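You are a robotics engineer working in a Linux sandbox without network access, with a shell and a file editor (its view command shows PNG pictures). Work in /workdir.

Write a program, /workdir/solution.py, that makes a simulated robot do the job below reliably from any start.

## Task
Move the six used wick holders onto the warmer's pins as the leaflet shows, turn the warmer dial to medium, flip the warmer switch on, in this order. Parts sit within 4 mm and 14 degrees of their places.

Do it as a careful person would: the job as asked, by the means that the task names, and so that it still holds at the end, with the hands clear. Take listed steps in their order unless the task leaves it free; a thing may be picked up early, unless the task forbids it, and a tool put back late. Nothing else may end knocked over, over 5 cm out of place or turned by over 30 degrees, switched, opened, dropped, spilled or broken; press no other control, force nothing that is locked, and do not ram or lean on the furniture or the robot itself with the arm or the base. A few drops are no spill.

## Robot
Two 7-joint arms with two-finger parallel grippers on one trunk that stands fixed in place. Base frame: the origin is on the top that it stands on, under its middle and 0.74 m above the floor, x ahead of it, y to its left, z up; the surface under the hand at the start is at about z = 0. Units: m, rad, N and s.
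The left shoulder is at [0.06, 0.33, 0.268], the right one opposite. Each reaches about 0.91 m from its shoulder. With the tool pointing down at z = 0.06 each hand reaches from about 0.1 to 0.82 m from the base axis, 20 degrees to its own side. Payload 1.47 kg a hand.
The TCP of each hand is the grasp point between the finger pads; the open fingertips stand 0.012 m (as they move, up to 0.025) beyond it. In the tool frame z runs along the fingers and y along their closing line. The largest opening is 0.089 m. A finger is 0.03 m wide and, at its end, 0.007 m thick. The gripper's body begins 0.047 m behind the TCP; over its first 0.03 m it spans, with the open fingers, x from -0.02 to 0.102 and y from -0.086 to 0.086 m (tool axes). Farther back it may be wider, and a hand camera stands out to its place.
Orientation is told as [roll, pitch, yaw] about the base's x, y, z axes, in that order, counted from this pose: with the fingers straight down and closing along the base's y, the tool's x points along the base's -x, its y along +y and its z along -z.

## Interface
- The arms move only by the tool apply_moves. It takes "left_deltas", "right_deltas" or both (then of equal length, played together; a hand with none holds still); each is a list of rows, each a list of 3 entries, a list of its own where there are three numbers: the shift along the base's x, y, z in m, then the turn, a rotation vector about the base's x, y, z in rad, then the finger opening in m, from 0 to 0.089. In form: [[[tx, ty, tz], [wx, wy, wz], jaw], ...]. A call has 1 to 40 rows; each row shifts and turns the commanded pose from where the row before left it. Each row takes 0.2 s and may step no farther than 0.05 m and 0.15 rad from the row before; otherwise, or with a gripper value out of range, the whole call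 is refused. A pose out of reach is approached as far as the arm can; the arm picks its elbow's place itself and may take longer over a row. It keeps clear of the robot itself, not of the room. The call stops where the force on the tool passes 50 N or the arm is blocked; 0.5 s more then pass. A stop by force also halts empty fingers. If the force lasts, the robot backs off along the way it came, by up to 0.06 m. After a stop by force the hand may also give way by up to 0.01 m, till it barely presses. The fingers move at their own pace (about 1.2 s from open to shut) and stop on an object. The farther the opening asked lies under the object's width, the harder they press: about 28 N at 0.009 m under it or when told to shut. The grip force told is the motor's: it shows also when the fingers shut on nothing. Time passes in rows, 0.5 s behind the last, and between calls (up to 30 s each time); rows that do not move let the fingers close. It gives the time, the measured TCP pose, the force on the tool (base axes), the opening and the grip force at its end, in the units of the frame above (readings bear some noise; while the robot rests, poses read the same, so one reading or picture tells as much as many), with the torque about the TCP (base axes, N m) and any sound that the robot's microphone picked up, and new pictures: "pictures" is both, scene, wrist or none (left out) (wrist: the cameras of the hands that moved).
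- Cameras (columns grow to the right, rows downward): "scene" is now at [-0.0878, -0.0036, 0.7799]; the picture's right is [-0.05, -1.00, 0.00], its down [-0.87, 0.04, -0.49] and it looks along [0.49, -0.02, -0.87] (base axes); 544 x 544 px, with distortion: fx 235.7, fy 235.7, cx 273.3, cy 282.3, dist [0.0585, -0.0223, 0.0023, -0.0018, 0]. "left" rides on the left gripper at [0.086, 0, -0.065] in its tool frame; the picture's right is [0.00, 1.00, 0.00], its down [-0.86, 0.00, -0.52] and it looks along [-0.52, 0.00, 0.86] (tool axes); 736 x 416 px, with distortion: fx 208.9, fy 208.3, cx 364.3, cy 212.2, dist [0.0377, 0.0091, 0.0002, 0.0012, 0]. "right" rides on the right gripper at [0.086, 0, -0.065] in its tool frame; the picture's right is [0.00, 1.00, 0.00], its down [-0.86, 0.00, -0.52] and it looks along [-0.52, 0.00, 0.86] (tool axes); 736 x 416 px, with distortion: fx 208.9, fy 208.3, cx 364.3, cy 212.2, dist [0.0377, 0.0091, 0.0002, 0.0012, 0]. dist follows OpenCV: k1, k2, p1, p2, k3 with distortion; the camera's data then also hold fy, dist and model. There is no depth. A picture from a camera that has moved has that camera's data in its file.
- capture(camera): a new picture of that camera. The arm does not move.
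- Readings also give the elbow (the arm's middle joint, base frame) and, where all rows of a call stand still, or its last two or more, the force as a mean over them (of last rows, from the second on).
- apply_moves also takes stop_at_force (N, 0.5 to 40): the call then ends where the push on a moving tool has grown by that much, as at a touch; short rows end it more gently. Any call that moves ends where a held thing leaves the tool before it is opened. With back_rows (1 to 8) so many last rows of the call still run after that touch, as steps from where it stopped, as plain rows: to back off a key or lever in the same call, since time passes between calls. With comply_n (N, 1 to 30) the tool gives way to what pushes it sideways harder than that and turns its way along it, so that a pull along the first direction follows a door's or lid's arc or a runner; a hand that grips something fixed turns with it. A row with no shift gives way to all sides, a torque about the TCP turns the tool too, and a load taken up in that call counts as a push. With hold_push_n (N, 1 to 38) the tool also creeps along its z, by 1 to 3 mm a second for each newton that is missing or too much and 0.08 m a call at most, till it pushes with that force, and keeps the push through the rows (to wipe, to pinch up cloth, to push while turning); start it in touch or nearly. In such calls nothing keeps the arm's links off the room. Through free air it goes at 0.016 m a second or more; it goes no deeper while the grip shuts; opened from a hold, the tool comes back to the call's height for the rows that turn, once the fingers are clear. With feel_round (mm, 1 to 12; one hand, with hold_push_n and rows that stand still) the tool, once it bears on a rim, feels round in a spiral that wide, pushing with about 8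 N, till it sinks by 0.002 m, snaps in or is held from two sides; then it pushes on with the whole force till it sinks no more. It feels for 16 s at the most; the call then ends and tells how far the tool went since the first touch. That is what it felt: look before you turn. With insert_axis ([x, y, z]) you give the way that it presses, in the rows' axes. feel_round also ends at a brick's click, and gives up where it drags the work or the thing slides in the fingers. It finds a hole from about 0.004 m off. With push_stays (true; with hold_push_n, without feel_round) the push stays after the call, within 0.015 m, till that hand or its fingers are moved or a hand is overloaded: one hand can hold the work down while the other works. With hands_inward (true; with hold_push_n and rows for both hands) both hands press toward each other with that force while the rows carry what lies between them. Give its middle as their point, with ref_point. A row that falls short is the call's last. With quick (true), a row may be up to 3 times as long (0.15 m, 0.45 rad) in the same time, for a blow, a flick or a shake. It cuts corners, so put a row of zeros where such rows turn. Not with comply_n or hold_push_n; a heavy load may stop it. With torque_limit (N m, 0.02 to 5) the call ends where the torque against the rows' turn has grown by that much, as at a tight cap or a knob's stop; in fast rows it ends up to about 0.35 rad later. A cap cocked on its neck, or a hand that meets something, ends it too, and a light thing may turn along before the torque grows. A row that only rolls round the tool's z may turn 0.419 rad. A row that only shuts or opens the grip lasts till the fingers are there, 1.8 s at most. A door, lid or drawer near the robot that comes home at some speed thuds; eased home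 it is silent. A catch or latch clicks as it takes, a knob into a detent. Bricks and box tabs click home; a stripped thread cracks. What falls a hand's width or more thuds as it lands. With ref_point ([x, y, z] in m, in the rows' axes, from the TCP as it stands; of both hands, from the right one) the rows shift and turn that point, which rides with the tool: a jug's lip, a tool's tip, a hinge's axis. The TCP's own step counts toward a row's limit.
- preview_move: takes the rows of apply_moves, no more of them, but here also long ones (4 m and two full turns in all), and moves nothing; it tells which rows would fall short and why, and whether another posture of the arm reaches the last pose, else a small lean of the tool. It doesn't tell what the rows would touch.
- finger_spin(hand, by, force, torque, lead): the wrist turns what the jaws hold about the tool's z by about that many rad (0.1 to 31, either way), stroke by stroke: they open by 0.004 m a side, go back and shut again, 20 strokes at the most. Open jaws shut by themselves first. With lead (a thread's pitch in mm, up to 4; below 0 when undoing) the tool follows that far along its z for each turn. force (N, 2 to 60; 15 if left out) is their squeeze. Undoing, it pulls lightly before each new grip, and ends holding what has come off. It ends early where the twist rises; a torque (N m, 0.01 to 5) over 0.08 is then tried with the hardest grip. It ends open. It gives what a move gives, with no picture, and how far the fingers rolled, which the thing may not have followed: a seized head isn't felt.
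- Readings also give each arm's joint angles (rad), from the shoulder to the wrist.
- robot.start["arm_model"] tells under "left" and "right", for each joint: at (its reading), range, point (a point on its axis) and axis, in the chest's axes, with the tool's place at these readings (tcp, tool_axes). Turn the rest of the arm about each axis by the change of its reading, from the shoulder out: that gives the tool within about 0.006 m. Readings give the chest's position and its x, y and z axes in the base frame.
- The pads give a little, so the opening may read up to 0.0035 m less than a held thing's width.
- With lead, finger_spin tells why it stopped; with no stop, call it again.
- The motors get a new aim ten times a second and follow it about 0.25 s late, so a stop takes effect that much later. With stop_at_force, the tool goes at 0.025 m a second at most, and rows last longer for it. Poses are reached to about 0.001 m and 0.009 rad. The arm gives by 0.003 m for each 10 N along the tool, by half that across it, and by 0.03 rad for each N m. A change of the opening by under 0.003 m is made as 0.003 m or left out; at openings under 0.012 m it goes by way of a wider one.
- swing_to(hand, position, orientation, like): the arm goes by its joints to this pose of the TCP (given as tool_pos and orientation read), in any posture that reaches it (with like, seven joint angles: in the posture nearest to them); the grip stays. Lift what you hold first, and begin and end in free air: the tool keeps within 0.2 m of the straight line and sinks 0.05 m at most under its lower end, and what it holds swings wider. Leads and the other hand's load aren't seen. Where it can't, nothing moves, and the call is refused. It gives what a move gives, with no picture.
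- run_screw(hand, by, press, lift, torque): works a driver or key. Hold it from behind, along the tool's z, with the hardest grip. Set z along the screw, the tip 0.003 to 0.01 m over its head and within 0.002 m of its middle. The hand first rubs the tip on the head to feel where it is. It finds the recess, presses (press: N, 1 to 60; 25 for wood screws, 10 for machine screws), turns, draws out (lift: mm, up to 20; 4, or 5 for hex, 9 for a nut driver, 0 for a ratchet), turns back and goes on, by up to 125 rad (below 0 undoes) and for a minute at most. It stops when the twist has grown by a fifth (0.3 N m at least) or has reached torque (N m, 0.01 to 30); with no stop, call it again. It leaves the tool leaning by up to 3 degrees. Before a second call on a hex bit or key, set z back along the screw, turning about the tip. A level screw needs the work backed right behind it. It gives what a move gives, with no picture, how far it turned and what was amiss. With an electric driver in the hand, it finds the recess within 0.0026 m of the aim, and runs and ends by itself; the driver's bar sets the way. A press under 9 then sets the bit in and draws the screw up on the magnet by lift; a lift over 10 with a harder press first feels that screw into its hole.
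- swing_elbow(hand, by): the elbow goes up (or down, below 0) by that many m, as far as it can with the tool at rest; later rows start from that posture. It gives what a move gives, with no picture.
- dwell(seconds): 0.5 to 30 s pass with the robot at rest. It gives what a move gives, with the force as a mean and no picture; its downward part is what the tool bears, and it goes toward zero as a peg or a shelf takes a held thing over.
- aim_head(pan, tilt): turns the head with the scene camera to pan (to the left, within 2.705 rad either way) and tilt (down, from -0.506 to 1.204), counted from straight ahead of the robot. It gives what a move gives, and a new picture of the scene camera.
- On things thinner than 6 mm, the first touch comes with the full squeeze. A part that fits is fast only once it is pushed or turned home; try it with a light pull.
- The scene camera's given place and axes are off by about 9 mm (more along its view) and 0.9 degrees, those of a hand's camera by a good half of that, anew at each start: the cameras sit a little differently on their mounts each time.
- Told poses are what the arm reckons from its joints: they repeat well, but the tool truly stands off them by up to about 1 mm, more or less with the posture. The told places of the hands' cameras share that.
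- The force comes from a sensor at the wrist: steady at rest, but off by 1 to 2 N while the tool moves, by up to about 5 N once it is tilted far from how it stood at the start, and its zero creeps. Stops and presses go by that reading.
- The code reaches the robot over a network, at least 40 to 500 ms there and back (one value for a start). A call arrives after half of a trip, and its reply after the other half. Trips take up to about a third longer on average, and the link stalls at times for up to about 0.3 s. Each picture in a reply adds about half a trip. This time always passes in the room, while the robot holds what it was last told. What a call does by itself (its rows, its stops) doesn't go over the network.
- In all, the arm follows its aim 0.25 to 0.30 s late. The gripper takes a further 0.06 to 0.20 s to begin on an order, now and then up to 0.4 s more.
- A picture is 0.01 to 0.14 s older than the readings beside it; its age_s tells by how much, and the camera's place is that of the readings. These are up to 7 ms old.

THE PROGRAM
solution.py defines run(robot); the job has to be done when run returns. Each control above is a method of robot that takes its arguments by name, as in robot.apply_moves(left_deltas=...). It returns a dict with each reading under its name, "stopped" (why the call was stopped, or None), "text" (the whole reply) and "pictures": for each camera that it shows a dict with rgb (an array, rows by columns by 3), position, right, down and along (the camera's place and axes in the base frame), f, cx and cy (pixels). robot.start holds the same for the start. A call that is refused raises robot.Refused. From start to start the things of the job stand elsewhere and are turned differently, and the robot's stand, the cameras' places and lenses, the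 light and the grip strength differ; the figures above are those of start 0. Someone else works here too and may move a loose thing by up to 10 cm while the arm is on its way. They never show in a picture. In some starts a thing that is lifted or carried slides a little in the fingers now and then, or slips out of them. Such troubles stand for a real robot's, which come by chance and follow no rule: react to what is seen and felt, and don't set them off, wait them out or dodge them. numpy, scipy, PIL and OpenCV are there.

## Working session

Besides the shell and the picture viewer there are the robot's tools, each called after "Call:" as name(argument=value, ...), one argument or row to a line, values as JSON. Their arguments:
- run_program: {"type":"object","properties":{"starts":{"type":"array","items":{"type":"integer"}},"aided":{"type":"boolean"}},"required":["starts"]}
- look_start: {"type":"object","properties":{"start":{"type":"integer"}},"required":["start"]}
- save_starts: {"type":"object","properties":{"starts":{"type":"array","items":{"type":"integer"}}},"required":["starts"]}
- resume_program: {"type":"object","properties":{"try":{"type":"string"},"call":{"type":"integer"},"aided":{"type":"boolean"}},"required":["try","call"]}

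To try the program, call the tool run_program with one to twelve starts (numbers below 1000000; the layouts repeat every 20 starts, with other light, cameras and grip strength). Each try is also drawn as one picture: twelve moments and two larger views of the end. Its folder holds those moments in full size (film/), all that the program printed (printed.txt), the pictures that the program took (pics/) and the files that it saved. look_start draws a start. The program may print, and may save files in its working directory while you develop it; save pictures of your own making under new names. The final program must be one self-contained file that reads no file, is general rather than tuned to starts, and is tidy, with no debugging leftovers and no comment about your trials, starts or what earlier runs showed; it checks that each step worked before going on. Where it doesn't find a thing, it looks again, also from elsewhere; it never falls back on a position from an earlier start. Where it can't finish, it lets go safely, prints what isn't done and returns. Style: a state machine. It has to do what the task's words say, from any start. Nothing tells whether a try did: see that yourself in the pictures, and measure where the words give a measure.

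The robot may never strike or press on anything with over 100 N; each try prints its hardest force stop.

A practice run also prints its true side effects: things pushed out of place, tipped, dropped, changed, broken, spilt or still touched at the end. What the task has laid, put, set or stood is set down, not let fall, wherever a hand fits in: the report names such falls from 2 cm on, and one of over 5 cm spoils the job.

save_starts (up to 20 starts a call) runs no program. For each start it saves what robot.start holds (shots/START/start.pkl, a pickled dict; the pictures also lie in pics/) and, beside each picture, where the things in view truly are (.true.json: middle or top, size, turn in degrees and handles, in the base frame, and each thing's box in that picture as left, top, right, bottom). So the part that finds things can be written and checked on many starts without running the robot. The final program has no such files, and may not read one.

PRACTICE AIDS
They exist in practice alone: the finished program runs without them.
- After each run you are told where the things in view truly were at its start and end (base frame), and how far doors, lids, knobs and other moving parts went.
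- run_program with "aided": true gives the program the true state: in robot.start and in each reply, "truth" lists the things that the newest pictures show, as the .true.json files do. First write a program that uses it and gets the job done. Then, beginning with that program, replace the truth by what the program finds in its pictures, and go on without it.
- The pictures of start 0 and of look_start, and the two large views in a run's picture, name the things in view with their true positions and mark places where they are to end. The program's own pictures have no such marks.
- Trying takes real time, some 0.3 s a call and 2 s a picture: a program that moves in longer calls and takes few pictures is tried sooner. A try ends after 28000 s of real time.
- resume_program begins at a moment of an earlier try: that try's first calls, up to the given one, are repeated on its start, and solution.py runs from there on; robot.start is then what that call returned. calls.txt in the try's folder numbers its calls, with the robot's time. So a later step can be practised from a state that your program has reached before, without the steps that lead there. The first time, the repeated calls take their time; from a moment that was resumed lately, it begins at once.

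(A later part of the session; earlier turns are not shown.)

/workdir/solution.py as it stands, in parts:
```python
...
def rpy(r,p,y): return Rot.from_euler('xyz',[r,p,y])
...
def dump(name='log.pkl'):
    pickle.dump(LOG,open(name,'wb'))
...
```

View /workdir/pics/b.png

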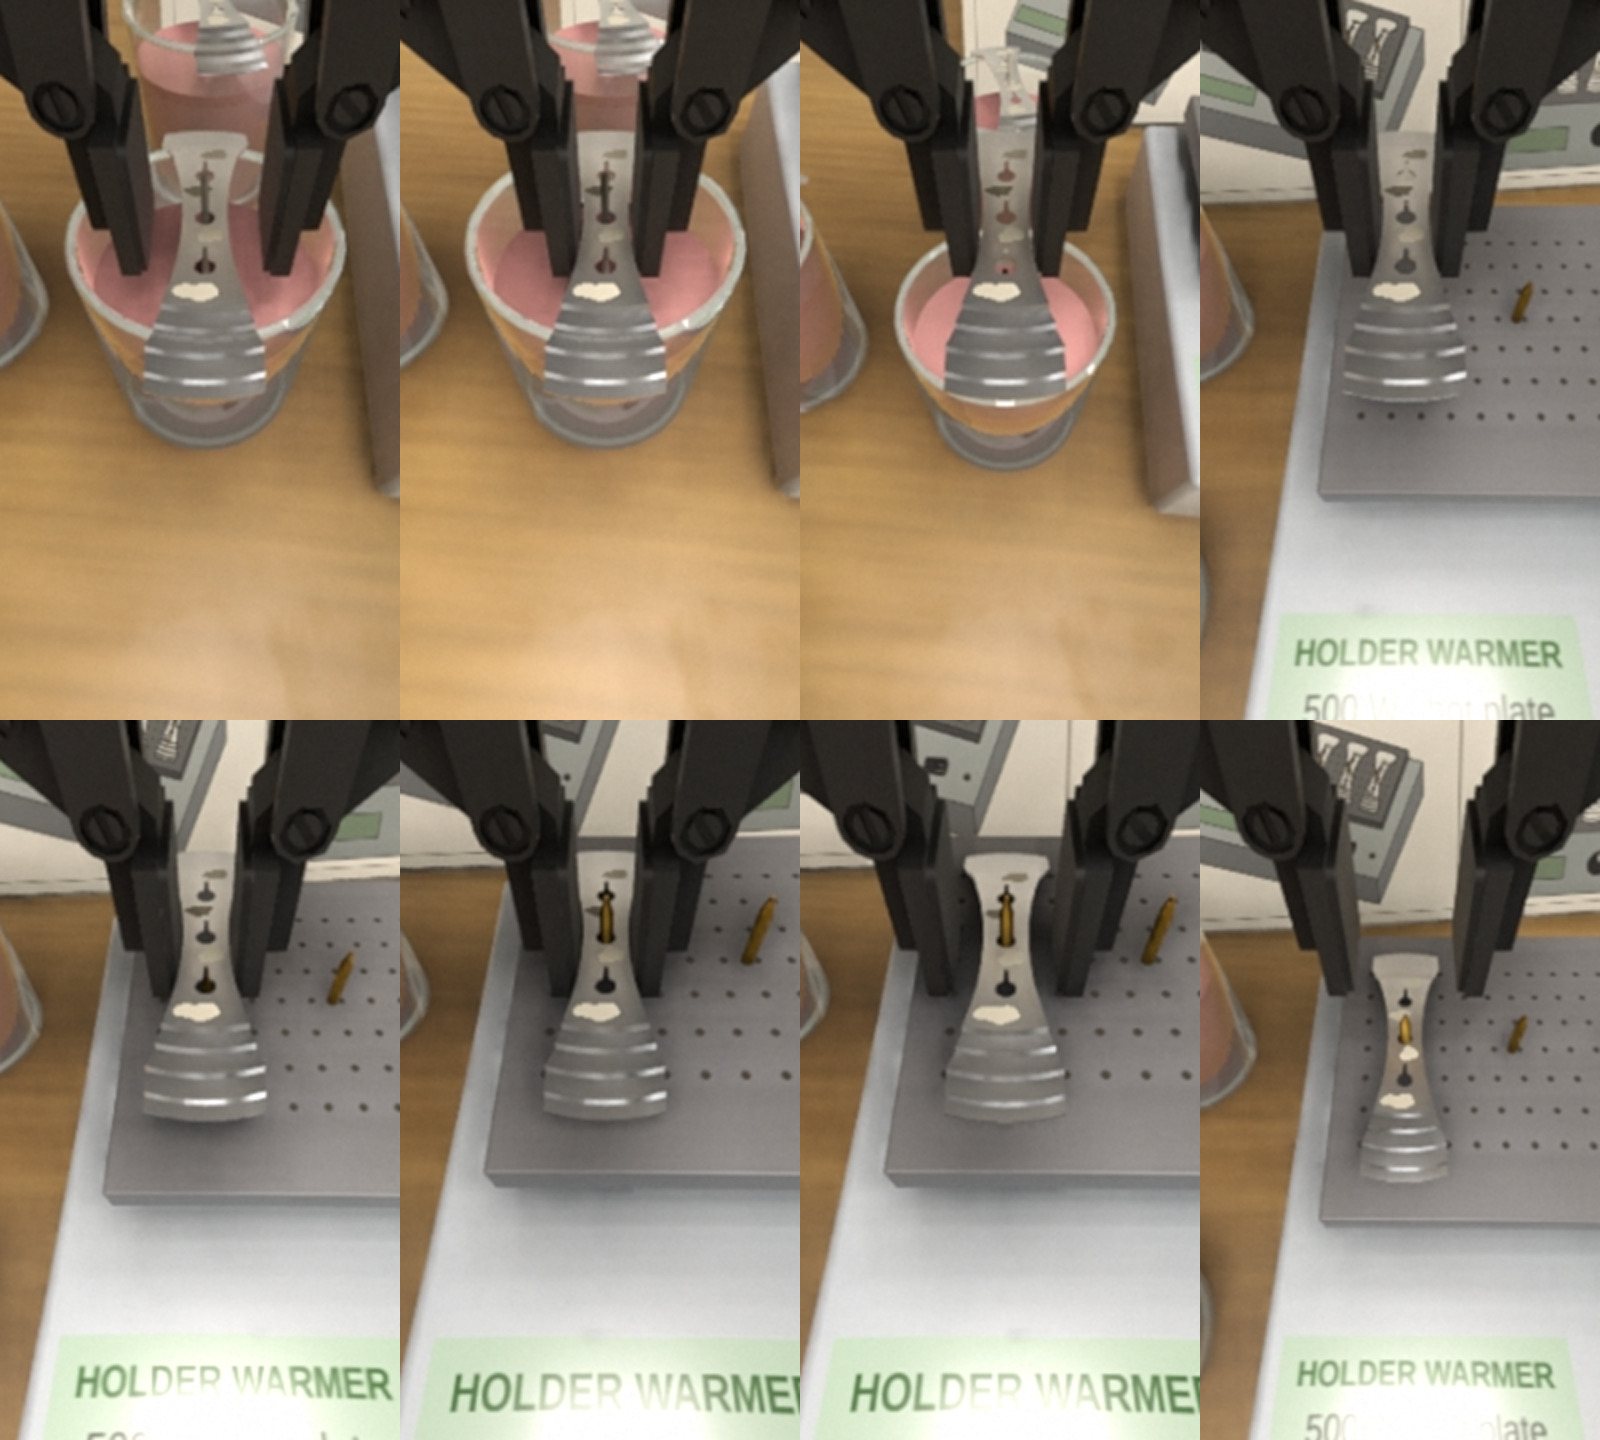

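```bash
cd /workdir; df -h . | tail -1; cat > dev/aided.py <<'EOF'
import numpy as np, pickle, cv2
from scipy.spatial.transform import Rotation as Rot
LOG=[]
class Arm:
    def __init__(s,robot,hand):
        s.r=robot; s.h=hand; s.side=1 if hand=='left' else -1; s.take(robot.start); s.jaw=0.089
    def take(s,rep):
        s.rep=rep; s.p=np.array(rep[s.h+'_tool_pos']); s.rpy=np.array(rep[s.h+'_orientation'],float)
        s.rpy[2]=s.side*((s.side*s.rpy[2]+1.0)%(2*np.pi)-1.0); s.gap=rep[s.h+'_finger_gap']
    def go(s,p=None,yaw=None,tilt=(0,0),jaw=None,step=0.04,hold=0,tag=None,**k):
        p=s.p if p is None else np.array(p,float); e=np.array([*tilt,s.rpy[2] if yaw is None else yaw]); s.jaw=s.jaw if jaw is None else jaw
        n=max(1,int(np.ceil(max(np.linalg.norm(p-s.p)/step,np.linalg.norm(e-s.rpy)/0.13))))
        Rs=Rot.from_euler('xyz',np.linspace(s.rpy,e,n+1)); W=(Rs[1:]*Rs[:-1].inv()).as_rotvec()
        rows=[[list((p-s.p)/n),list(w),s.jaw] for w in W]+[[[0,0,0],[0,0,0],s.jaw]]*(hold or (2 if tag else 0))
        rep=s.r.apply_moves(**{s.h+'_deltas':rows[:40]},pictures='wrist' if tag else 'none',**k)
        t0=s.rep['clock']; s.take(rep)
        err=np.linalg.norm(s.p-p)
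        if (err>0.003 or np.abs(e-s.rpy).max()>0.03 or rep['stopped']) and 'force on the tool changed' not in str(rep['stopped']):
            print('!!',s.h,tag,'want',p.round(3),e.round(2),'at',s.p,s.rpy.round(2),'J',rep[s.h+'_joint angles'],[l for l in rep['text'].split('\n') if ':' not in l[:24] or 'heard' in l or 'stop' in l])
        elif 'heard' in rep['text']: print('heard',tag,[l for l in rep['text'].split('\n') if 'heard' in l])
        if tag:
            pic=dict(rep['pictures'][s.h]); pic['png']=cv2.imencode('.png',pic.pop('rgb'))[1]
            LOG.append(dict(tag=tag,hand=s.h,pic=pic,pos=rep[s.h+'_tool_pos'],ori=rep[s.h+'_orientation'],gap=s.gap,truth=rep.get('truth'),clock=rep['clock']))
        return rep
def holders(rep): return [t for t in rep['truth'] if t['name']=='used wick holder']
def near(rep,p): return min(holders(rep),key=lambda t:np.linalg.norm(np.array(t['centre'][:2])-p[:2]))
def inhand(a):
    t=near(a.rep,a.p); d=Rot.from_euler('z',-a.rpy[2]).apply(np.array(t['centre'])-a.p)
    return (d*1000).round(1).tolist(),round((t['yaw']-np.degrees(a.rpy[2])+90)%180-90,1),t['tilt'],a.gap
def run(robot):
    try: job(robot)
    finally: pickle.dump(LOG,open('log.pkl','wb'))
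def job(robot):
    A={h:Arm(robot,h) for h in('left','right')}
    dial=np.array([t for t in robot.start['truth'] if t['name']=='warmer dial'][0]['centre']); W=dial+[0.108,0,0]
    park=lambda a:a.go([0.30,a.side*0.42+min(0,W[1])*(a.side<0),0.32],a.side*np.pi,jaw=0.089)
    for a in A.values(): a.go([0.30,-0.05+a.side*0.22,0.32],0,tag='find')
    park(A['right'])
    for h in ('left','right'):
        a=A[h]; s=a.side; PI=s*np.pi
        a.go([W[0]-0.04,W[1],0.24],PI,jaw=0.089)
        a.go([W[0]-0.05,W[1],0.17],PI,tag='cal')
        a.go([W[0],W[1]+s*0.03,0.16],s*np.pi/2,tilt=(0,0.3),tag='cal')
        a.go([W[0]+0.01,W[1],0.15],s*0.3,tag='cal')
        a.go([W[0]-0.02,W[1],0.17],s*2.4,tilt=(-0.35*s,0.2),tag='cal')
        a.go([0.40,W[1]+s*0.30,0.27],PI,tag='survey')
        a.go([0.25,W[1]+s*0.30,0.27],PI,tag='survey')
        for k in range(3):
            todo=[t for t in holders(a.rep) if (t['centre'][1]-W[1])*s>0.14]
            if not todo: print('!! none left'); break
            t=todo[0]; pin=W[:2]+[0,0.105-0.042*(k+(0 if s>0 else 3))]
            for it in range(4):
                c=np.array(t['centre']); yaw=PI+np.radians((t['yaw']+90)%180-90); top=t['foot_top_z'][1]
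                a.go([c[0],c[1],0.20],yaw,jaw=0.034,tag='far')
                a.go([c[0],c[1],0.145],yaw,tag='near')
                t2=near(a.rep,c)
                if np.linalg.norm(np.array(t2['centre'])-c)<0.002: break
                print('!! moved',t,t2); t=t2
            a.go([c[0],c[1],top+0.017],yaw,step=0.005,stop_at_force=4,tag='straddle')
            a.go(jaw=0.006,hold=3); g=inhand(a)
            a.go([c[0],c[1],0.146],yaw,step=0.012,tag='lift'); l=inhand(a)
            a.go([*pin,0.146],PI,step=0.03); m=inhand(a)
            a.go([*pin,0.128],PI,step=0.01,tag='over'); o=inhand(a)
            print(h,k,'grip',g,'lift',l,'carry',m,'over',o)
            t=near(a.rep,a.p)
            if np.linalg.norm(np.array(t['centre'])-a.p)>0.04 or a.gap<0.01:
                print('!! lost',holders(a.rep)); a.go([*pin,0.25],jaw=0.089,tag='lost'); continue
            d=pin-t['centre'][:2]
            if np.linalg.norm(d)>0.0012: a.go(a.p+[*d,0])
            a.go([*a.p[:2],0.101],step=0.002,stop_at_force=3,tag='in'); z=a.p[2]
            a.go(jaw=0.028,hold=3)
            a.go([*a.p[:2],0.15],step=0.012,tag='placed'); t=near(a.rep,a.p)
            print('    placed',z,((np.array(t['centre'][:2])-pin)*1000).round(1),t['yaw'],t['tilt'],t['foot_top_z'])
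        if h=='left': a.go([a.p[0],a.p[1]+0.05,0.25]); park(a)
    a.go([W[0]-0.04,W[1],0.2],PI,jaw=0.089,tag='all')
    a.go([*dial[:2],0.15],PI,jaw=0.046,tag='dial0')
    a.go([*dial[:2],0.14],np.radians(-20),tag='dial1')
    a.go([*dial[:2],0.085],step=0.005,stop_at_force=5)
    a.go(jaw=0.022,hold=3)
    a.go(yaw=np.radians(-160),hold=2)
    a.go(jaw=0.046,hold=3)
    a.go([*dial[:2],0.14],step=0.015,tag='dial2')
    a.go([dial[0],dial[1]-0.094,0.14],PI,jaw=0.0)
    a.go([dial[0],dial[1]-0.094,0.095],hold=3)
    a.go([dial[0],dial[1]-0.094,0.080],step=0.001,stop_at_force=8); print('switch z',a.p[2])
    a.go([dial[0],dial[1]-0.094,0.14])
    a.go([dial[0],dial[1]-0.07,0.15],jaw=0.089,tag='switch')
    a.go([dial[0]+0.05,dial[1]-0.1,0.3])
EOF
cp dev/aided.py solution.py
```

```text
/dev/vda        252G  1.5G   80G   2% /
```

Call:
run_program(
  starts=[9,3],
  aided=true,
)

```text
start 9: the program ran to its end; ended at 237 s after 95 calls; force stops 0; side effects: none; picture: runs/006_start9/film.png
truly, at the start (base frame, m): used wick holder middle [0.183, 0.194, 0.088], turned 25.0 degrees; used wick holder middle [0.346, 0.22, 0.088], turned 14.0 degrees; used wick holder middle [0.362, 0.374, 0.088], turned -2.0 degrees; used wick holder middle [0.234, -0.223, 0.088], turned 39.0 degrees; used wick holder middle [0.371, -0.219, 0.088], turned 18.0 degrees; used wick holder middle [0.205, -0.38, 0.088], turned 5.0 degrees; warmer dial middle [0.197, 0.0, 0.066], turned to 0.0 degrees (shut 0.0, open 210.0); warmer switch middle [0.197, -0.085, 0.058], turned to -0.0 degrees (shut 0.0, open 24.0); cured candle middle [0.346, 0.22, 0.053], turned -83.0 degrees; cured candle middle [0.362, 0.374, 0.053], turned -68.0 degrees; cured candle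 middle [0.183, 0.194, 0.053], turned -53.0 degrees; leaflet middle [0.586, 0.027, 0.133], turned -96.0 degrees; cured candle middle [0.371, -0.219, 0.053], turned -67.0 degrees; cured candle middle [0.234, -0.223, 0.053], turned -65.0 degrees
truly, at the end (base frame, m): used wick holder middle [0.305, 0.105, 0.082], turned 0.0 degrees; used wick holder middle [0.304, 0.062, 0.082], turned 0.0 degrees; used wick holder middle [0.305, 0.021, 0.082], turned 1.0 degrees; used wick holder middle [0.306, -0.022, 0.082], turned 0.0 degrees; used wick holder middle [0.305, -0.063, 0.082], turned 0.0 degrees; used wick holder middle [0.305, -0.105, 0.082], turned 0.0 degrees; warmer dial middle [0.197, 0.0, 0.066], turned to 139.6 degrees (shut 0.0, open 210.0); warmer switch middle [0.197, -0.085, 0.058], turned to 24.0 degrees (shut 0.0, open 24.0); cured candle middle [0.234, -0.223, 0.053], turned -65.0 degrees; cured candle middle [0.362, 0.374, 0.053], turned -68.0 degrees; cured candle middle [0.371, -0.219, 0.053], turned -67.0 degrees; cured candle middle [0.346, 0.22, 0.053], turned -83.0 degrees; cured candle middle [0.183, 0.194, 0.053], turned -53.0 degrees; cured candle middle [0.205, -0.38, 0.053], turned -107.0 degrees; leaflet middle [0.586, 0.027, 0.133], turned -96.0 degrees
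truly, parts that move: warmer dial turns from 0 (shut) to 210 (open) degrees: 0 at the start, 0 to 139.6 on the way, 139.6 at the end; warmer switch turns from 0 (shut) to 24 (open) degrees: -0 at the start, -0 to 24 on the way, 24 at the end
left 0 grip ([-0.1, 0.0, -21.0], np.float64(0.1), 0, 0.0164) lift ([0.1, -0.3, -21.1], np.float64(-0.0), 1, 0.0164) carry ([-0.6, 0.1, -20.6], np.float64(0.1), 0, 0.0164) over ([-0.2, -0.2, -20.6], np.float64(-0.0), 0, 0.0164)
    placed 0.1033 [0. 0.] 0.0 0 [0.078, 0.086]
left 1 grip ([0.1, -0.3, -19.9], np.float64(-0.2), 0, 0.0164) lift ([-0.4, 0.1, -20.6], np.float64(0.3), 0, 0.0164) carry ([-0.0, -0.4, -20.8], np.float64(-0.0), 1, 0.0164) over ([-0.2, -0.1, -20.0], np.float64(0.0), 0, 0.0164)
    placed 0.1035 [-1. -1.] 0.0 0 [0.078, 0.086]
left 2 grip ([-0.2, -0.3, -21.3], np.float64(0.4), 0, 0.0164) lift ([-1.1, 0.3, -21.3], np.float64(-0.1), 0, 0.0164) carry ([-1.4, -0.1, -21.0], np.float64(0.2), 0, 0.0168) over ([-1.3, 0.3, -21.1], np.float64(-0.4), 0, 0.0168)
    placed 0.1033 [0. 0.] 1.0 0 [0.078, 0.086]
right 0 grip ([0.0, 0.0, -21.1], np.float64(-0.1), 0, 0.0164) lift ([0.3, -0.4, -21.3], np.float64(-0.2), 0, 0.0164) carry ([-0.7, 0.7, -20.7], np.float64(-0.2), 0, 0.0164) over ([0.3, 0.0, -21.0], np.float64(0.3), 0, 0.0164)
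    placed 0.1035 [ 1. -1.] 0.0 0 [0.078, 0.086]
right 1 grip ([0.5, 0.4, -21.1], np.float64(0.1), 0, 0.0164) lift ([0.8, -0.2, -20.0], np.float64(0.1), 0, 0.0164) carry ([0.6, -0.2, -20.7], np.float64(-0.1), 0, 0.0164) over ([0.2, -0.0, -20.4], np.float64(-0.1), 0, 0.0164)
    placed 0.1032 [0. 0.] 0.0 0 [0.078, 0.086]
right 2 grip ([-0.0, -0.5, -20.7], np.float64(0.0), 0, 0.0164) lift ([-0.9, 0.3, -20.5], np.float64(-0.0), 0, 0.0164) carry ([-0.8, 0.1, -20.4], np.float64(-0.0), 0, 0.0164) over ([-0.4, 0.5, -20.1], np.float64(-0.0), 0, 0.0164)
    placed 0.1034 [0. 0.] 0.0 0 [0.078, 0.086]
heard None ['heard: click']
switch z 0.0848

start 3: the program ran to its end; ended at 137 s after 89 calls; force stops 0; side effects: none; picture: runs/006_start3/film.png
truly, at the start (base frame, m): used wick holder middle [0.222, 0.076, 0.088], turned 12.0 degrees; used wick holder middle [0.412, 0.054, 0.088], turned 30.0 degrees; used wick holder middle [0.259, 0.231, 0.088], turned -10.0 degrees; used wick holder middle [0.236, -0.36, 0.088], turned -13.0 degrees; used wick holder middle [0.371, -0.35, 0.088], turned 11.0 degrees; used wick holder middle [0.267, -0.514, 0.088], turned 4.0 degrees; warmer dial middle [0.197, -0.15, 0.066], turned to 0.0 degrees (shut 0.0, open 210.0); warmer switch middle [0.197, -0.235, 0.058], turned to -0.0 degrees (shut 0.0, open 24.0); leaflet middle [0.604, -0.084, 0.133], turned -89.0 degrees; cured candle middle [0.412, 0.054, 0.053], turned -67.0 degrees; cured candle middle [0.222, 0.076, 0.053], turned -66.0 degrees; cured candle middle [0.259, 0.231, 0.053], turned -76.0 degrees; cured candle middle [0.267, -0.514, 0.053], turned -108.0 degrees
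truly, at the end (base frame, m): used wick holder middle [0.304, -0.045, 0.082], turned 0.0 degrees; used wick holder middle [0.305, -0.087, 0.082], turned 0.0 degrees; used wick holder middle [0.305, -0.109, 0.084], turned 1.0 degrees; used wick holder middle [0.236, -0.36, 0.088], turned -13.0 degrees; used wick holder middle [0.371, -0.35, 0.088], turned 11.0 degrees; used wick holder middle [0.267, -0.514, 0.088], turned 4.0 degrees; warmer dial middle [0.197, -0.15, 0.066], turned to 0.0 degrees (shut 0.0, open 210.0); warmer switch middle [0.197, -0.235, 0.058], turned to -0.0 degrees (shut 0.0, open 24.0); cured candle middle [0.236, -0.36, 0.053], turned -117.0 degrees; cured candle middle [0.371, -0.35, 0.053], turned -74.0 degrees; cured candle middle [0.259, 0.231, 0.053], turned -76.0 degrees; cured candle middle [0.267, -0.514, 0.053], turned -108.0 degrees; cured candle middle [0.222, 0.076, 0.053], turned -66.0 degrees; cured candle middle [0.412, 0.054, 0.053], turned -67.0 degrees; leaflet middle [0.604, -0.084, 0.133], turned -89.0 degrees
truly, parts that move: warmer dial turns from 0 (shut) to 210 (open) degrees: 0 at the start, 0 to 0 on the way, 0 at the end; warmer switch turns from 0 (shut) to 24 (open) degrees: -0 at the start, -0 to -0 on the way, -0 at the end
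as far as the arm can: row 1 (row 1: joint 2, 7 at its end (1 is at the shoulder); short by 0.002 m and 0.122 rad)', "right joints allow a turn about the tool's z of: [0.0, -0.698]"]
!! right dial2 want [ 0.197 -0.15   0.14 ] [ 0.    0.   -1.08] at [ 0.2903 -0.2456  0.2417] [ 0.    0.   -1.08] J [-1.77, -2.023, 0.534, 2.464, 0.946, 2.546, 3.056] ['right hand out of reach, approached as far as the arm can: row 1 (row 1: joint 2, 7 at its end (1 is at the shoulder); short by 0.013 m and 0.0 rad)', "right joints allow a turn about the tool's z of: [0.0, -0.698]"]
!! right None want [ 0.197 -0.244  0.14 ] [ 0.    0.   -3.14] at [ 0.2904 -0.2456  0.2427] [ 0.    0.   -1.09] J [-1.773, -2.021, 0.532, 2.461, 0.944, 2.546, 3.063] ['right hand out of reach, approached as far as the arm can: row 1 (row 1: joint 2, 7 at its end (1 is at the shoulder); short by 0.009 m and 0.122 rad)', "right joints allow a turn about the tool's z of: [0.0, -0.698]"]
!! right None want [ 0.197 -0.244  0.095] [ 0.    0.   -1.09] at [ 0.288  -0.2458  0.2407] [ 0.    0.   -1.09] J [-1.766, -2.028, 0.532, 2.471, 0.941, 2.548, 3.06] ['right hand out of reach, approached as far as the arm can: row 1 (row 1: joint 2, 7 at its end (1 is at the shoulder); short by 0.033 m and 0.0 rad)', "right joints allow a turn about the tool's z of: [0.0, -0.698]"]
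!! right None want [ 0.197 -0.244  0.08 ] [ 0.    0.   -1.09] at [ 0.2851 -0.2483  0.2376] [ 0.    0.02 -1.08] J [-1.749, -2.021, 0.55, 2.489, 0.935, 2.536, 3.049] ['right hand out of reach, approached as far as the arm can: row 7 (row 7: joint 2, 7 at its end (1 is at the shoulder); short by 0.003 m and 0.0 rad)', "right joints allow a turn about the tool's z of: [0.0, -0.524]"]
switch z 0.2376
!! right None want [ 0.197 -0.244  0.14 ] [ 0.    0.   -1.08] at [ 0.2824 -0.2485  0.2352] [ 0.    0.02 -1.08] J [-1.723, -2.019, 0.562, 2.503, 0.934, 2.52, 3.063] ['right hand out of reach, approached as far as the arm can: row 1 (row 1: joint 2, 7 at its end (1 is at the shoulder); short by 0.03 m and 0.0 rad)', "right joints allow a turn about the tool's z of: [0.0, -0.524]"]
!! right switch want [ 0.197 -0.22   0.15 ] [ 0.    0.   -1.08] at [ 0.2804 -0.2488  0.2342] [ 0.    0.02 -1.08] J [-1.717, -2.025, 0.56, 2.51, 0.929, 2.52, 3.061] ['right hand out of reach, approached as far as the arm can: row 1 (row 1: joint 2, 7 at its end (1 is at the shoulder); short by 0.029 m and 0.0 rad)', "right joints allow a turn about the tool's z of: [0.0, -0.349]"]
```

```bash
cd /workdir; head -22 runs/006_start3/printed.txt | cut -c1-420; python3 -c "
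import pickle
for s in range(20):
    d=pickle.load(open(f'shots/{s}/start.pkl','rb'))
    print(s,d['left_joint angles'],d['right_joint angles'],d['right_tool_pos'])
"
```

```text
!! right None want [ 0.3  -0.57  0.32] [ 0.    0.   -3.14] at [ 0.2997 -0.4709  0.3196] [-0.01  0.   -2.1 ] J [-2.936, -1.841, 0.363, 2.142, 0.904, 2.697, 3.06] ["right hand out of reach, approached as far as the arm can: row 17 (row 17: the arm would meet the robot's body; short by 0.004 m and 0.035 rad)", "right joints allow a turn about the tool's z of: [0.0, -6.283]"]
!! left cal want [ 0.255 -0.15   0.17 ] [0.   0.   3.14] at [ 0.2601 -0.1501  0.2067] [0.   0.   3.14] J [-0.866, -0.496, 1.85, 1.855, 0.517, 1.185, 0.81] ['left hand out of reach, approached as far as the arm can: row 2 (row 2: the arm would meet the other arm; short by 0.035 m and 0.0 rad)', "left joints allow a turn about the tool's z of: [0.0, -0.175]"]
!! left cal want [ 0.305 -0.12   0.16 ] [0.   0.3  1.57] at [ 0.26   -0.1501  0.2065] [0.   0.   3.14] J [-0.864, -0.496, 1.85, 1.857, 0.517, 1.183, 0.81] ['left hand out of reach, approached as far as the arm can: row 1 (row 1: the arm would meet the other arm; short by 0.006 m and 0.122 rad)', "left joints allow a turn about the tool's z of: [0.0, -0.175]"]
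!! left cal want [ 0.315 -0.15   0.15 ] [0.  0.  0.3] at [ 0.26   -0.1501  0.2065] [0.   0.   3.14] J [-0.864, -0.496, 1.85, 1.857, 0.517, 1.183, 0.81] ['left hand out of reach, approached as far as the arm can: row 1 (row 1: the arm would meet the other arm; short by 0.004 m and 0.122 rad)', "left joints allow a turn about the tool's z of: [0.0, -0.175]"]
!! left cal want [ 0.285 -0.15   0.17 ] [-0.35  0.2   2.4 ] at [ 0.26   -0.1501  0.2065] [0.   0.   3.14] J [-0.864, -0.496, 1.85, 1.857, 0.517, 1.183, 0.81] ['left hand out of reach, approached as far as the arm can: row 1 (row 1: the arm would meet the other arm; short by 0.006 m and 0.122 rad)', "left joints allow a turn about the tool's z of: [0.0, -0.175]"]
left 0 grip ([-0.5, 0.1, -21.1], np.float64(-0.2), 0, 0.0164) lift ([-0.5, 0.5, -20.2], np.float64(0.3), 0, 0.0164) carry ([0.2, -0.0, -21.1], np.float64(-0.0), 0, 0.0164) over ([-0.8, 0.2, -21.3], np.float64(-0.1), 0, 0.0164)
    placed 0.1031 [-1.  0.] 0.0 0 [0.078, 0.086]
left 1 grip ([-0.7, 0.0, -19.4], np.float64(0.2), 0, 0.0164) lift ([-0.1, -0.6, -20.2], np.float64(0.2), 1, 0.0164) carry ([-0.3, -0.1, -20.3], np.float64(-0.3), 0, 0.0164) over ([-0.3, -0.3, -19.6], np.float64(0.1), 0, 0.0164)
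    placed 0.1034 [0. 0.] 0.0 0 [0.078, 0.086]
!! left None want [ 0.305 -0.129  0.146] [0.   0.   3.14] at [ 0.3043 -0.1152  0.1458] [ 0.   -0.    3.13] J [-0.949, -0.611, 1.85, 1.976, 0.677, 1.087, 0.59] ['left hand out of reach, approached as far as the arm can: row 13 (row 13: the arm would meet the other arm; short by 0.014 m and 0.0 rad)', "left joints allow a turn about the tool's z of: [0.524, -1.222]"]
!! left over want [ 0.305 -0.129  0.128] [0.   0.   3.14] at [ 0.3038 -0.1152  0.145 ] [-0.   -0.    3.13] J [-0.949, -0.613, 1.85, 1.976, 0.677, 1.086, 0.588] ['left hand out of reach, approached as far as the arm can: row 1 (row 1: the arm would meet the other arm; short by 0.007 m and 0.0 rad)', "left joints allow a turn about the tool's z of: [0.0, -1.222]"]
left 2 grip ([-0.7, -0.6, -21.0], np.float64(-0.2), 0, 0.0164) lift ([-0.2, 0.3, -20.6], np.float64(-0.1), 0, 0.0164) carry ([0.3, -0.2, -20.8], np.float64(-0.5), 1, 0.0164) over ([-0.2, -0.2, -21.0], np.float64(-0.4), 1, 0.0164)
!! left None want [ 0.305 -0.129  0.145] [0.   0.   3.13] at [ 0.3038 -0.1151  0.145 ] [-0.   -0.    3.13] J [-0.949, -0.613, 1.85, 1.977, 0.677, 1.086, 0.588] ['left hand out of reach, approached as far as the arm can: row 1 (row 1: the arm would meet the other arm; short by 0.014 m and 0.0 rad)', "left joints allow a turn about the tool's z of: [0.0, -1.222]"]
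    placed 0.1254 [ 0. 20.] 1.0 10 [0.078, 0.091]
!! right None want [ 0.265 -0.15   0.24 ] [ 0.    0.   -3.14] at [ 0.2997 -0.4705  0.3197] [-0.   0.  -2.1] J [-2.932, -1.84, 0.365, 2.143, 0.904, 2.695, 3.06] ["right hand out of reach, approached as far as the arm can: row 1 (row 1: the arm would meet the robot's body; short by 0.037 m and 0.122 rad)", "right joints allow a turn about the tool's z of: [0.0, -6.283]"]
!! right cal want [ 0.255 -0.15   0.17 ] [ 0.    0.   -3.14] at [ 0.3002 -0.4695  0.3196] [-0.   0.  -2.1] J [-2.93, -1.84, 0.363, 2.143, 0.902, 2.697, 3.061] ["right hand out of reach, approached as far as the arm can: row 1 (row 1: the arm would meet the robot's body; short by 0.038 m and 0.105 rad)", "right joints allow a turn about the tool's z of: [0.0, -6.283]"]
!! right cal want [ 0.305 -0.18   0.16 ] [ 0.    0.3  -1.57] at [ 0.2997 -0.4481  0.3068] [ 0.    0.02 -2.06] J [-2.85, -1.873, 0.374, 2.204, 0.88, 2.697, 3.061] ["right hand out of reach, approached as far as the arm can: row 1 (row 1: the arm would meet the robot's body; short by 0.012 m and 0.017 rad)", "right joints allow a turn about the tool's z of: [0.0, -6.283]"]
!! right cal want [ 0.315 -0.15   0.15 ] [ 0.   0.  -0.3] at [ 0.3102 -0.2438  0.2002] [-0.    0.01 -0.85] J [-1.56, -2.018, 0.756, 2.545, 1.11, 2.396, 3.023] ["right hand out of reach, approached as far as the arm can: row 10 (row 10: the arm would meet the robot's body; short by 0.011 m and 0.052 rad)", "right joints allow a turn about the tool's z of: [0.0, 0.0]"]
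!! right cal want [ 0.285 -0.15   0.17 ] [ 0.35  0.2  -2.4 ] at [ 0.3103 -0.2439  0.2004] [-0.    0.01 -0.87] J [-1.566, -2.021, 0.754, 2.545, 1.11, 2.398, 3.039] ['right hand out of reach, approached as far as the arm can: row 1 (row 1: joint 2, 7 at its end (1 is at the shoulder); short by 0.007 m and 0.105 rad)', "right joints allow a turn about the tool's z of: [0.0, 0.0]"]
!! right survey want [ 0.4  -0.45  0.27] [ 0.    0.   -3.14] at [ 0.3125 -0.2508  0.2035] [-0.    0.01 -0.93] J [-1.609, -2.019, 0.738, 2.538, 1.105, 2.41, 3.058] ['right hand out of reach, approached as far as the arm can: row 1 (row 1: joint 2, 7 at its end (1 is at the shoulder); short by 0.005 m and 0.07 rad)', "right joints allow a turn about the tool's z of: [0.0, -0.349]"]
!! right survey want [ 0.25 -0.45  0.27] [ 0.    0.   -3.14] at [ 0.3117 -0.2535  0.2043] [-0.    0.01 -0.95] J [-1.614, -2.016, 0.737, 2.541, 1.096, 2.407, 3.063] ['right hand out of reach, approached as far as the arm can: row 1 (row 1: joint 2, 7 at its end (1 is at the shoulder); short by 0.009 m and 0.105 rad)', "right joints allow a turn about the tool's z of: [0.0, -0.524]"]
!! right far want [ 0.236 -0.36   0.2  ] [ 0.    0.   -3.37] at [ 0.3114 -0.2551  0.2059] [-0.    0.02 -0.97] J [-1.637, -2.018, 0.726, 2.532, 1.089, 2.423, 3.063] ['right hand out of reach, approached as far as the arm can: row 1 (row 1: joint 2, 7 at its end (1 is at the shoulder); short by 0.005 m and 0.122 rad)', "right joints allow a turn about the tool's z of: [0.0, -0.524]"]
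0 [1.122, -0.735, -0.457, 2.215, -0.3, 1.606, -2.379] [0.86, -0.248, -0.192, 1.752, -0.047, 1.632, -2.47] [0.3791, -0.0991, 0.416]
1 [0.857, -0.552, -0.269, 2.028, -0.14, 1.648, -2.525] [0.717, -0.201, -0.047, 1.756, -0.009, 1.585, -2.471] [0.3836, -0.0775, 0.4016]
2 [0.616, -0.176, 0.073, 1.936, 0.012, 1.384, -2.457] [1.119, -0.611, -0.435, 2.068, -0.244, 1.637, -2.403] [0.3414, -0.1919, 0.3862]
3 [0.393, 0.103, 0.269, 1.492, -0.026, 1.552, -2.482] [-1.389, -0.241, -0.052, 1.82, -0.012, 1.562, 1.702] [0.1076, -0.7278, 0.3925]
4 [0.574, 0.183, 0.141, 1.412, -0.026, 1.548, -2.428] [-0.998, -0.646, 0.412, 1.963, 0.251, 1.778, 2.532] [0.3385, -0.4133, 0.4272]
5 [1.189, -0.67, -0.627, 2.012, -0.377, 1.689, -2.519] [0.784, -0.264, -0.122, 1.916, -0.031, 1.489, -2.473] [0.3801, -0.0931, 0.3656]
6 [0.56, 0.03, 0.049, 1.674, -0.002, 1.438, -2.534] [1.121, -0.702, -0.414, 1.993, -0.267, 1.799, -2.407] [0.3172, -0.2284, 0.426]
7 [0.696, -0.363, -0.094, 2.066, -0.033, 1.438, -2.529] [1.115, -0.574, -0.426, 2.0, -0.227, 1.674, -2.414] [0.3438, -0.1876, 0.4024]
8 [1.52, -0.641, -0.862, 2.063, -0.471, 1.532, -2.354] [0.972, -0.337, -0.3, 2.005, -0.098, 1.456, -2.443] [0.376, -0.1119, 0.3525]
9 [1.29, -0.709, -0.737, 2.182, -0.454, 1.527, -2.435] [0.768, -0.227, -0.101, 1.791, -0.023, 1.576, -2.473] [0.3818, -0.0864, 0.3979]
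10 [1.107, -0.522, -0.414, 1.922, -0.204, 1.705, -2.426] [1.005, -0.386, -0.339, 2.066, -0.127, 1.443, -2.436] [0.3705, -0.1256, 0.3435]
11 [1.148, -0.496, -0.461, 2.105, -0.215, 1.489, -2.388] [1.126, -0.6, -0.44, 2.059, -0.243, 1.635, -2.402] [0.3432, -0.1892, 0.3867]
12 [0.979, -0.532, -0.339, 1.927, -0.171, 1.721, -2.482] [0.766, -0.234, -0.094, 1.897, -0.021, 1.477, -2.464] [0.3832, -0.0809, 0.3631]
13 [0.648, -0.297, 0.161, 1.913, 0.047, 1.522, -2.344] [1.213, -0.902, -0.684, 2.279, -0.524, 1.63, -2.431] [0.3582, -0.2931, 0.3214]
14 [1.114, -0.59, -0.436, 2.086, -0.237, 1.597, -2.405] [1.021, -0.37, -0.342, 1.915, -0.122, 1.576, -2.442] [0.3702, -0.1285, 0.3908]
15 [1.122, -0.763, -0.421, 2.077, -0.291, 1.773, -2.391] [0.607, -0.072, 0.11, 1.545, 0.009, 1.669, -2.421] [0.3897, -0.0371, 0.4272]
16 [0.593, -0.166, 0.101, 2.016, 0.017, 1.29, -2.452] [1.108, -0.62, -0.431, 2.087, -0.246, 1.628, -2.405] [0.3402, -0.1937, 0.3819]
17 [0.682, -0.309, -0.065, 1.923, -0.019, 1.527, -2.519] [1.168, -0.611, -0.447, 1.95, -0.255, 1.751, -2.393] [0.3364, -0.2002, 0.4234]
18 [0.03, 0.173, 0.513, 1.475, -0.087, 1.515, -2.599] [1.14, -0.744, -0.419, 2.005, -0.286, 1.826, -2.393] [0.3107, -0.2385, 0.427]
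19 [0.761, -0.248, -0.099, 1.887, -0.023, 1.504, -2.475] [1.276, -0.789, -0.7, 2.161, -0.475, 1.63, -2.429] [0.377, -0.2686, 0.3449]
```

View /workdir/runs/006_start9/film.png

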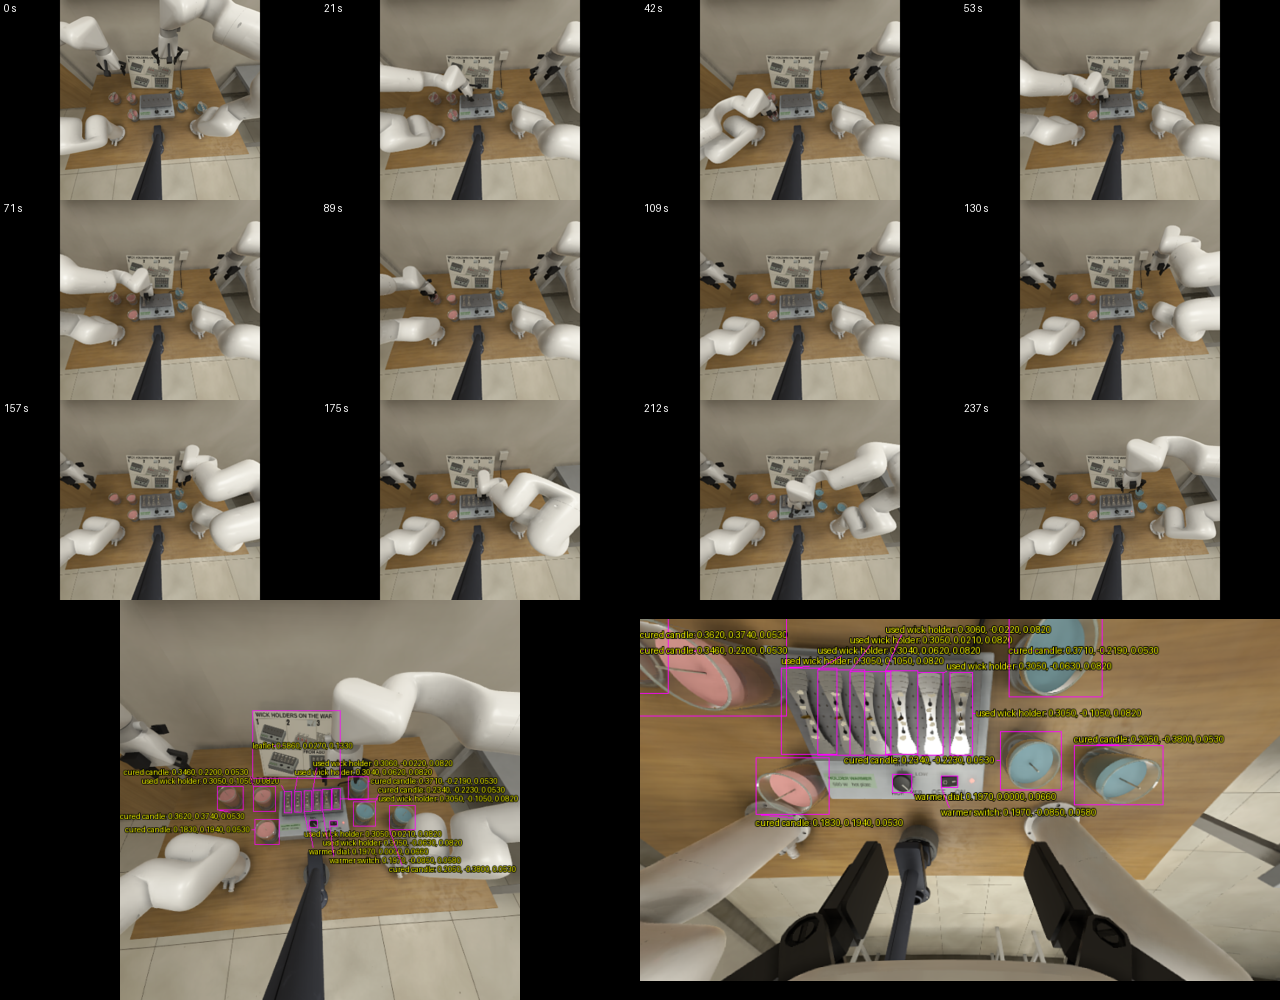

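```bash
cd /workdir; python3 - <<'EOF'
s=open('dev/aided.py').read()
s=s.replace("s.rpy[2]=s.side*((s.side*s.rpy[2]+1.0)%(2*np.pi)-1.0);","ref=np.arctan2(s.p[1]-0.33*s.side,s.p[0]-0.06)+s.side*(rep[s.h+'_joint angles'][6]+np.pi); s.rpy[2]=ref+(s.rpy[2]-ref+np.pi)%(2*np.pi)-np.pi;")
s=s.replace("for a in A.values(): a.go([0.30,-0.05+a.side*0.22,0.32],0,tag='find')","A['right'].go([0.40,-0.28,0.32],-np.pi,tag='find'); A['left'].go([0.40,0.18,0.32],np.pi,tag='find')")
s=s.replace("round((t['yaw']-np.degrees(a.rpy[2])+90)%180-90,1)","round(float(t['yaw']-np.degrees(a.rpy[2])+90)%180-90,1)")
s=s.replace("print(h,k,'grip',g,'lift',l,'carry',m,'over',o)","(print(h,k,'grip',g,'lift',l,'carry',m,'over',o) if np.abs(np.array(g[0])-o[0]).max()>1.6 or o[2]>1 or abs(o[1])>1.5 else None)")
s=s.replace("print('    placed',z,((np.array(t['centre'][:2])-pin)*1000).round(1),t['yaw'],t['tilt'],t['foot_top_z'])","(print('    placed',z,((np.array(t['centre'][:2])-pin)*1000).round(1),t['yaw'],t['tilt'],t['foot_top_z']) if z>0.104 or t['tilt']>1 or abs(t['yaw'])>2 else None)")
open('dev/aided.py','w').write(s)
EOF
cp dev/aided.py solution.py
```

```text
(no output)
```

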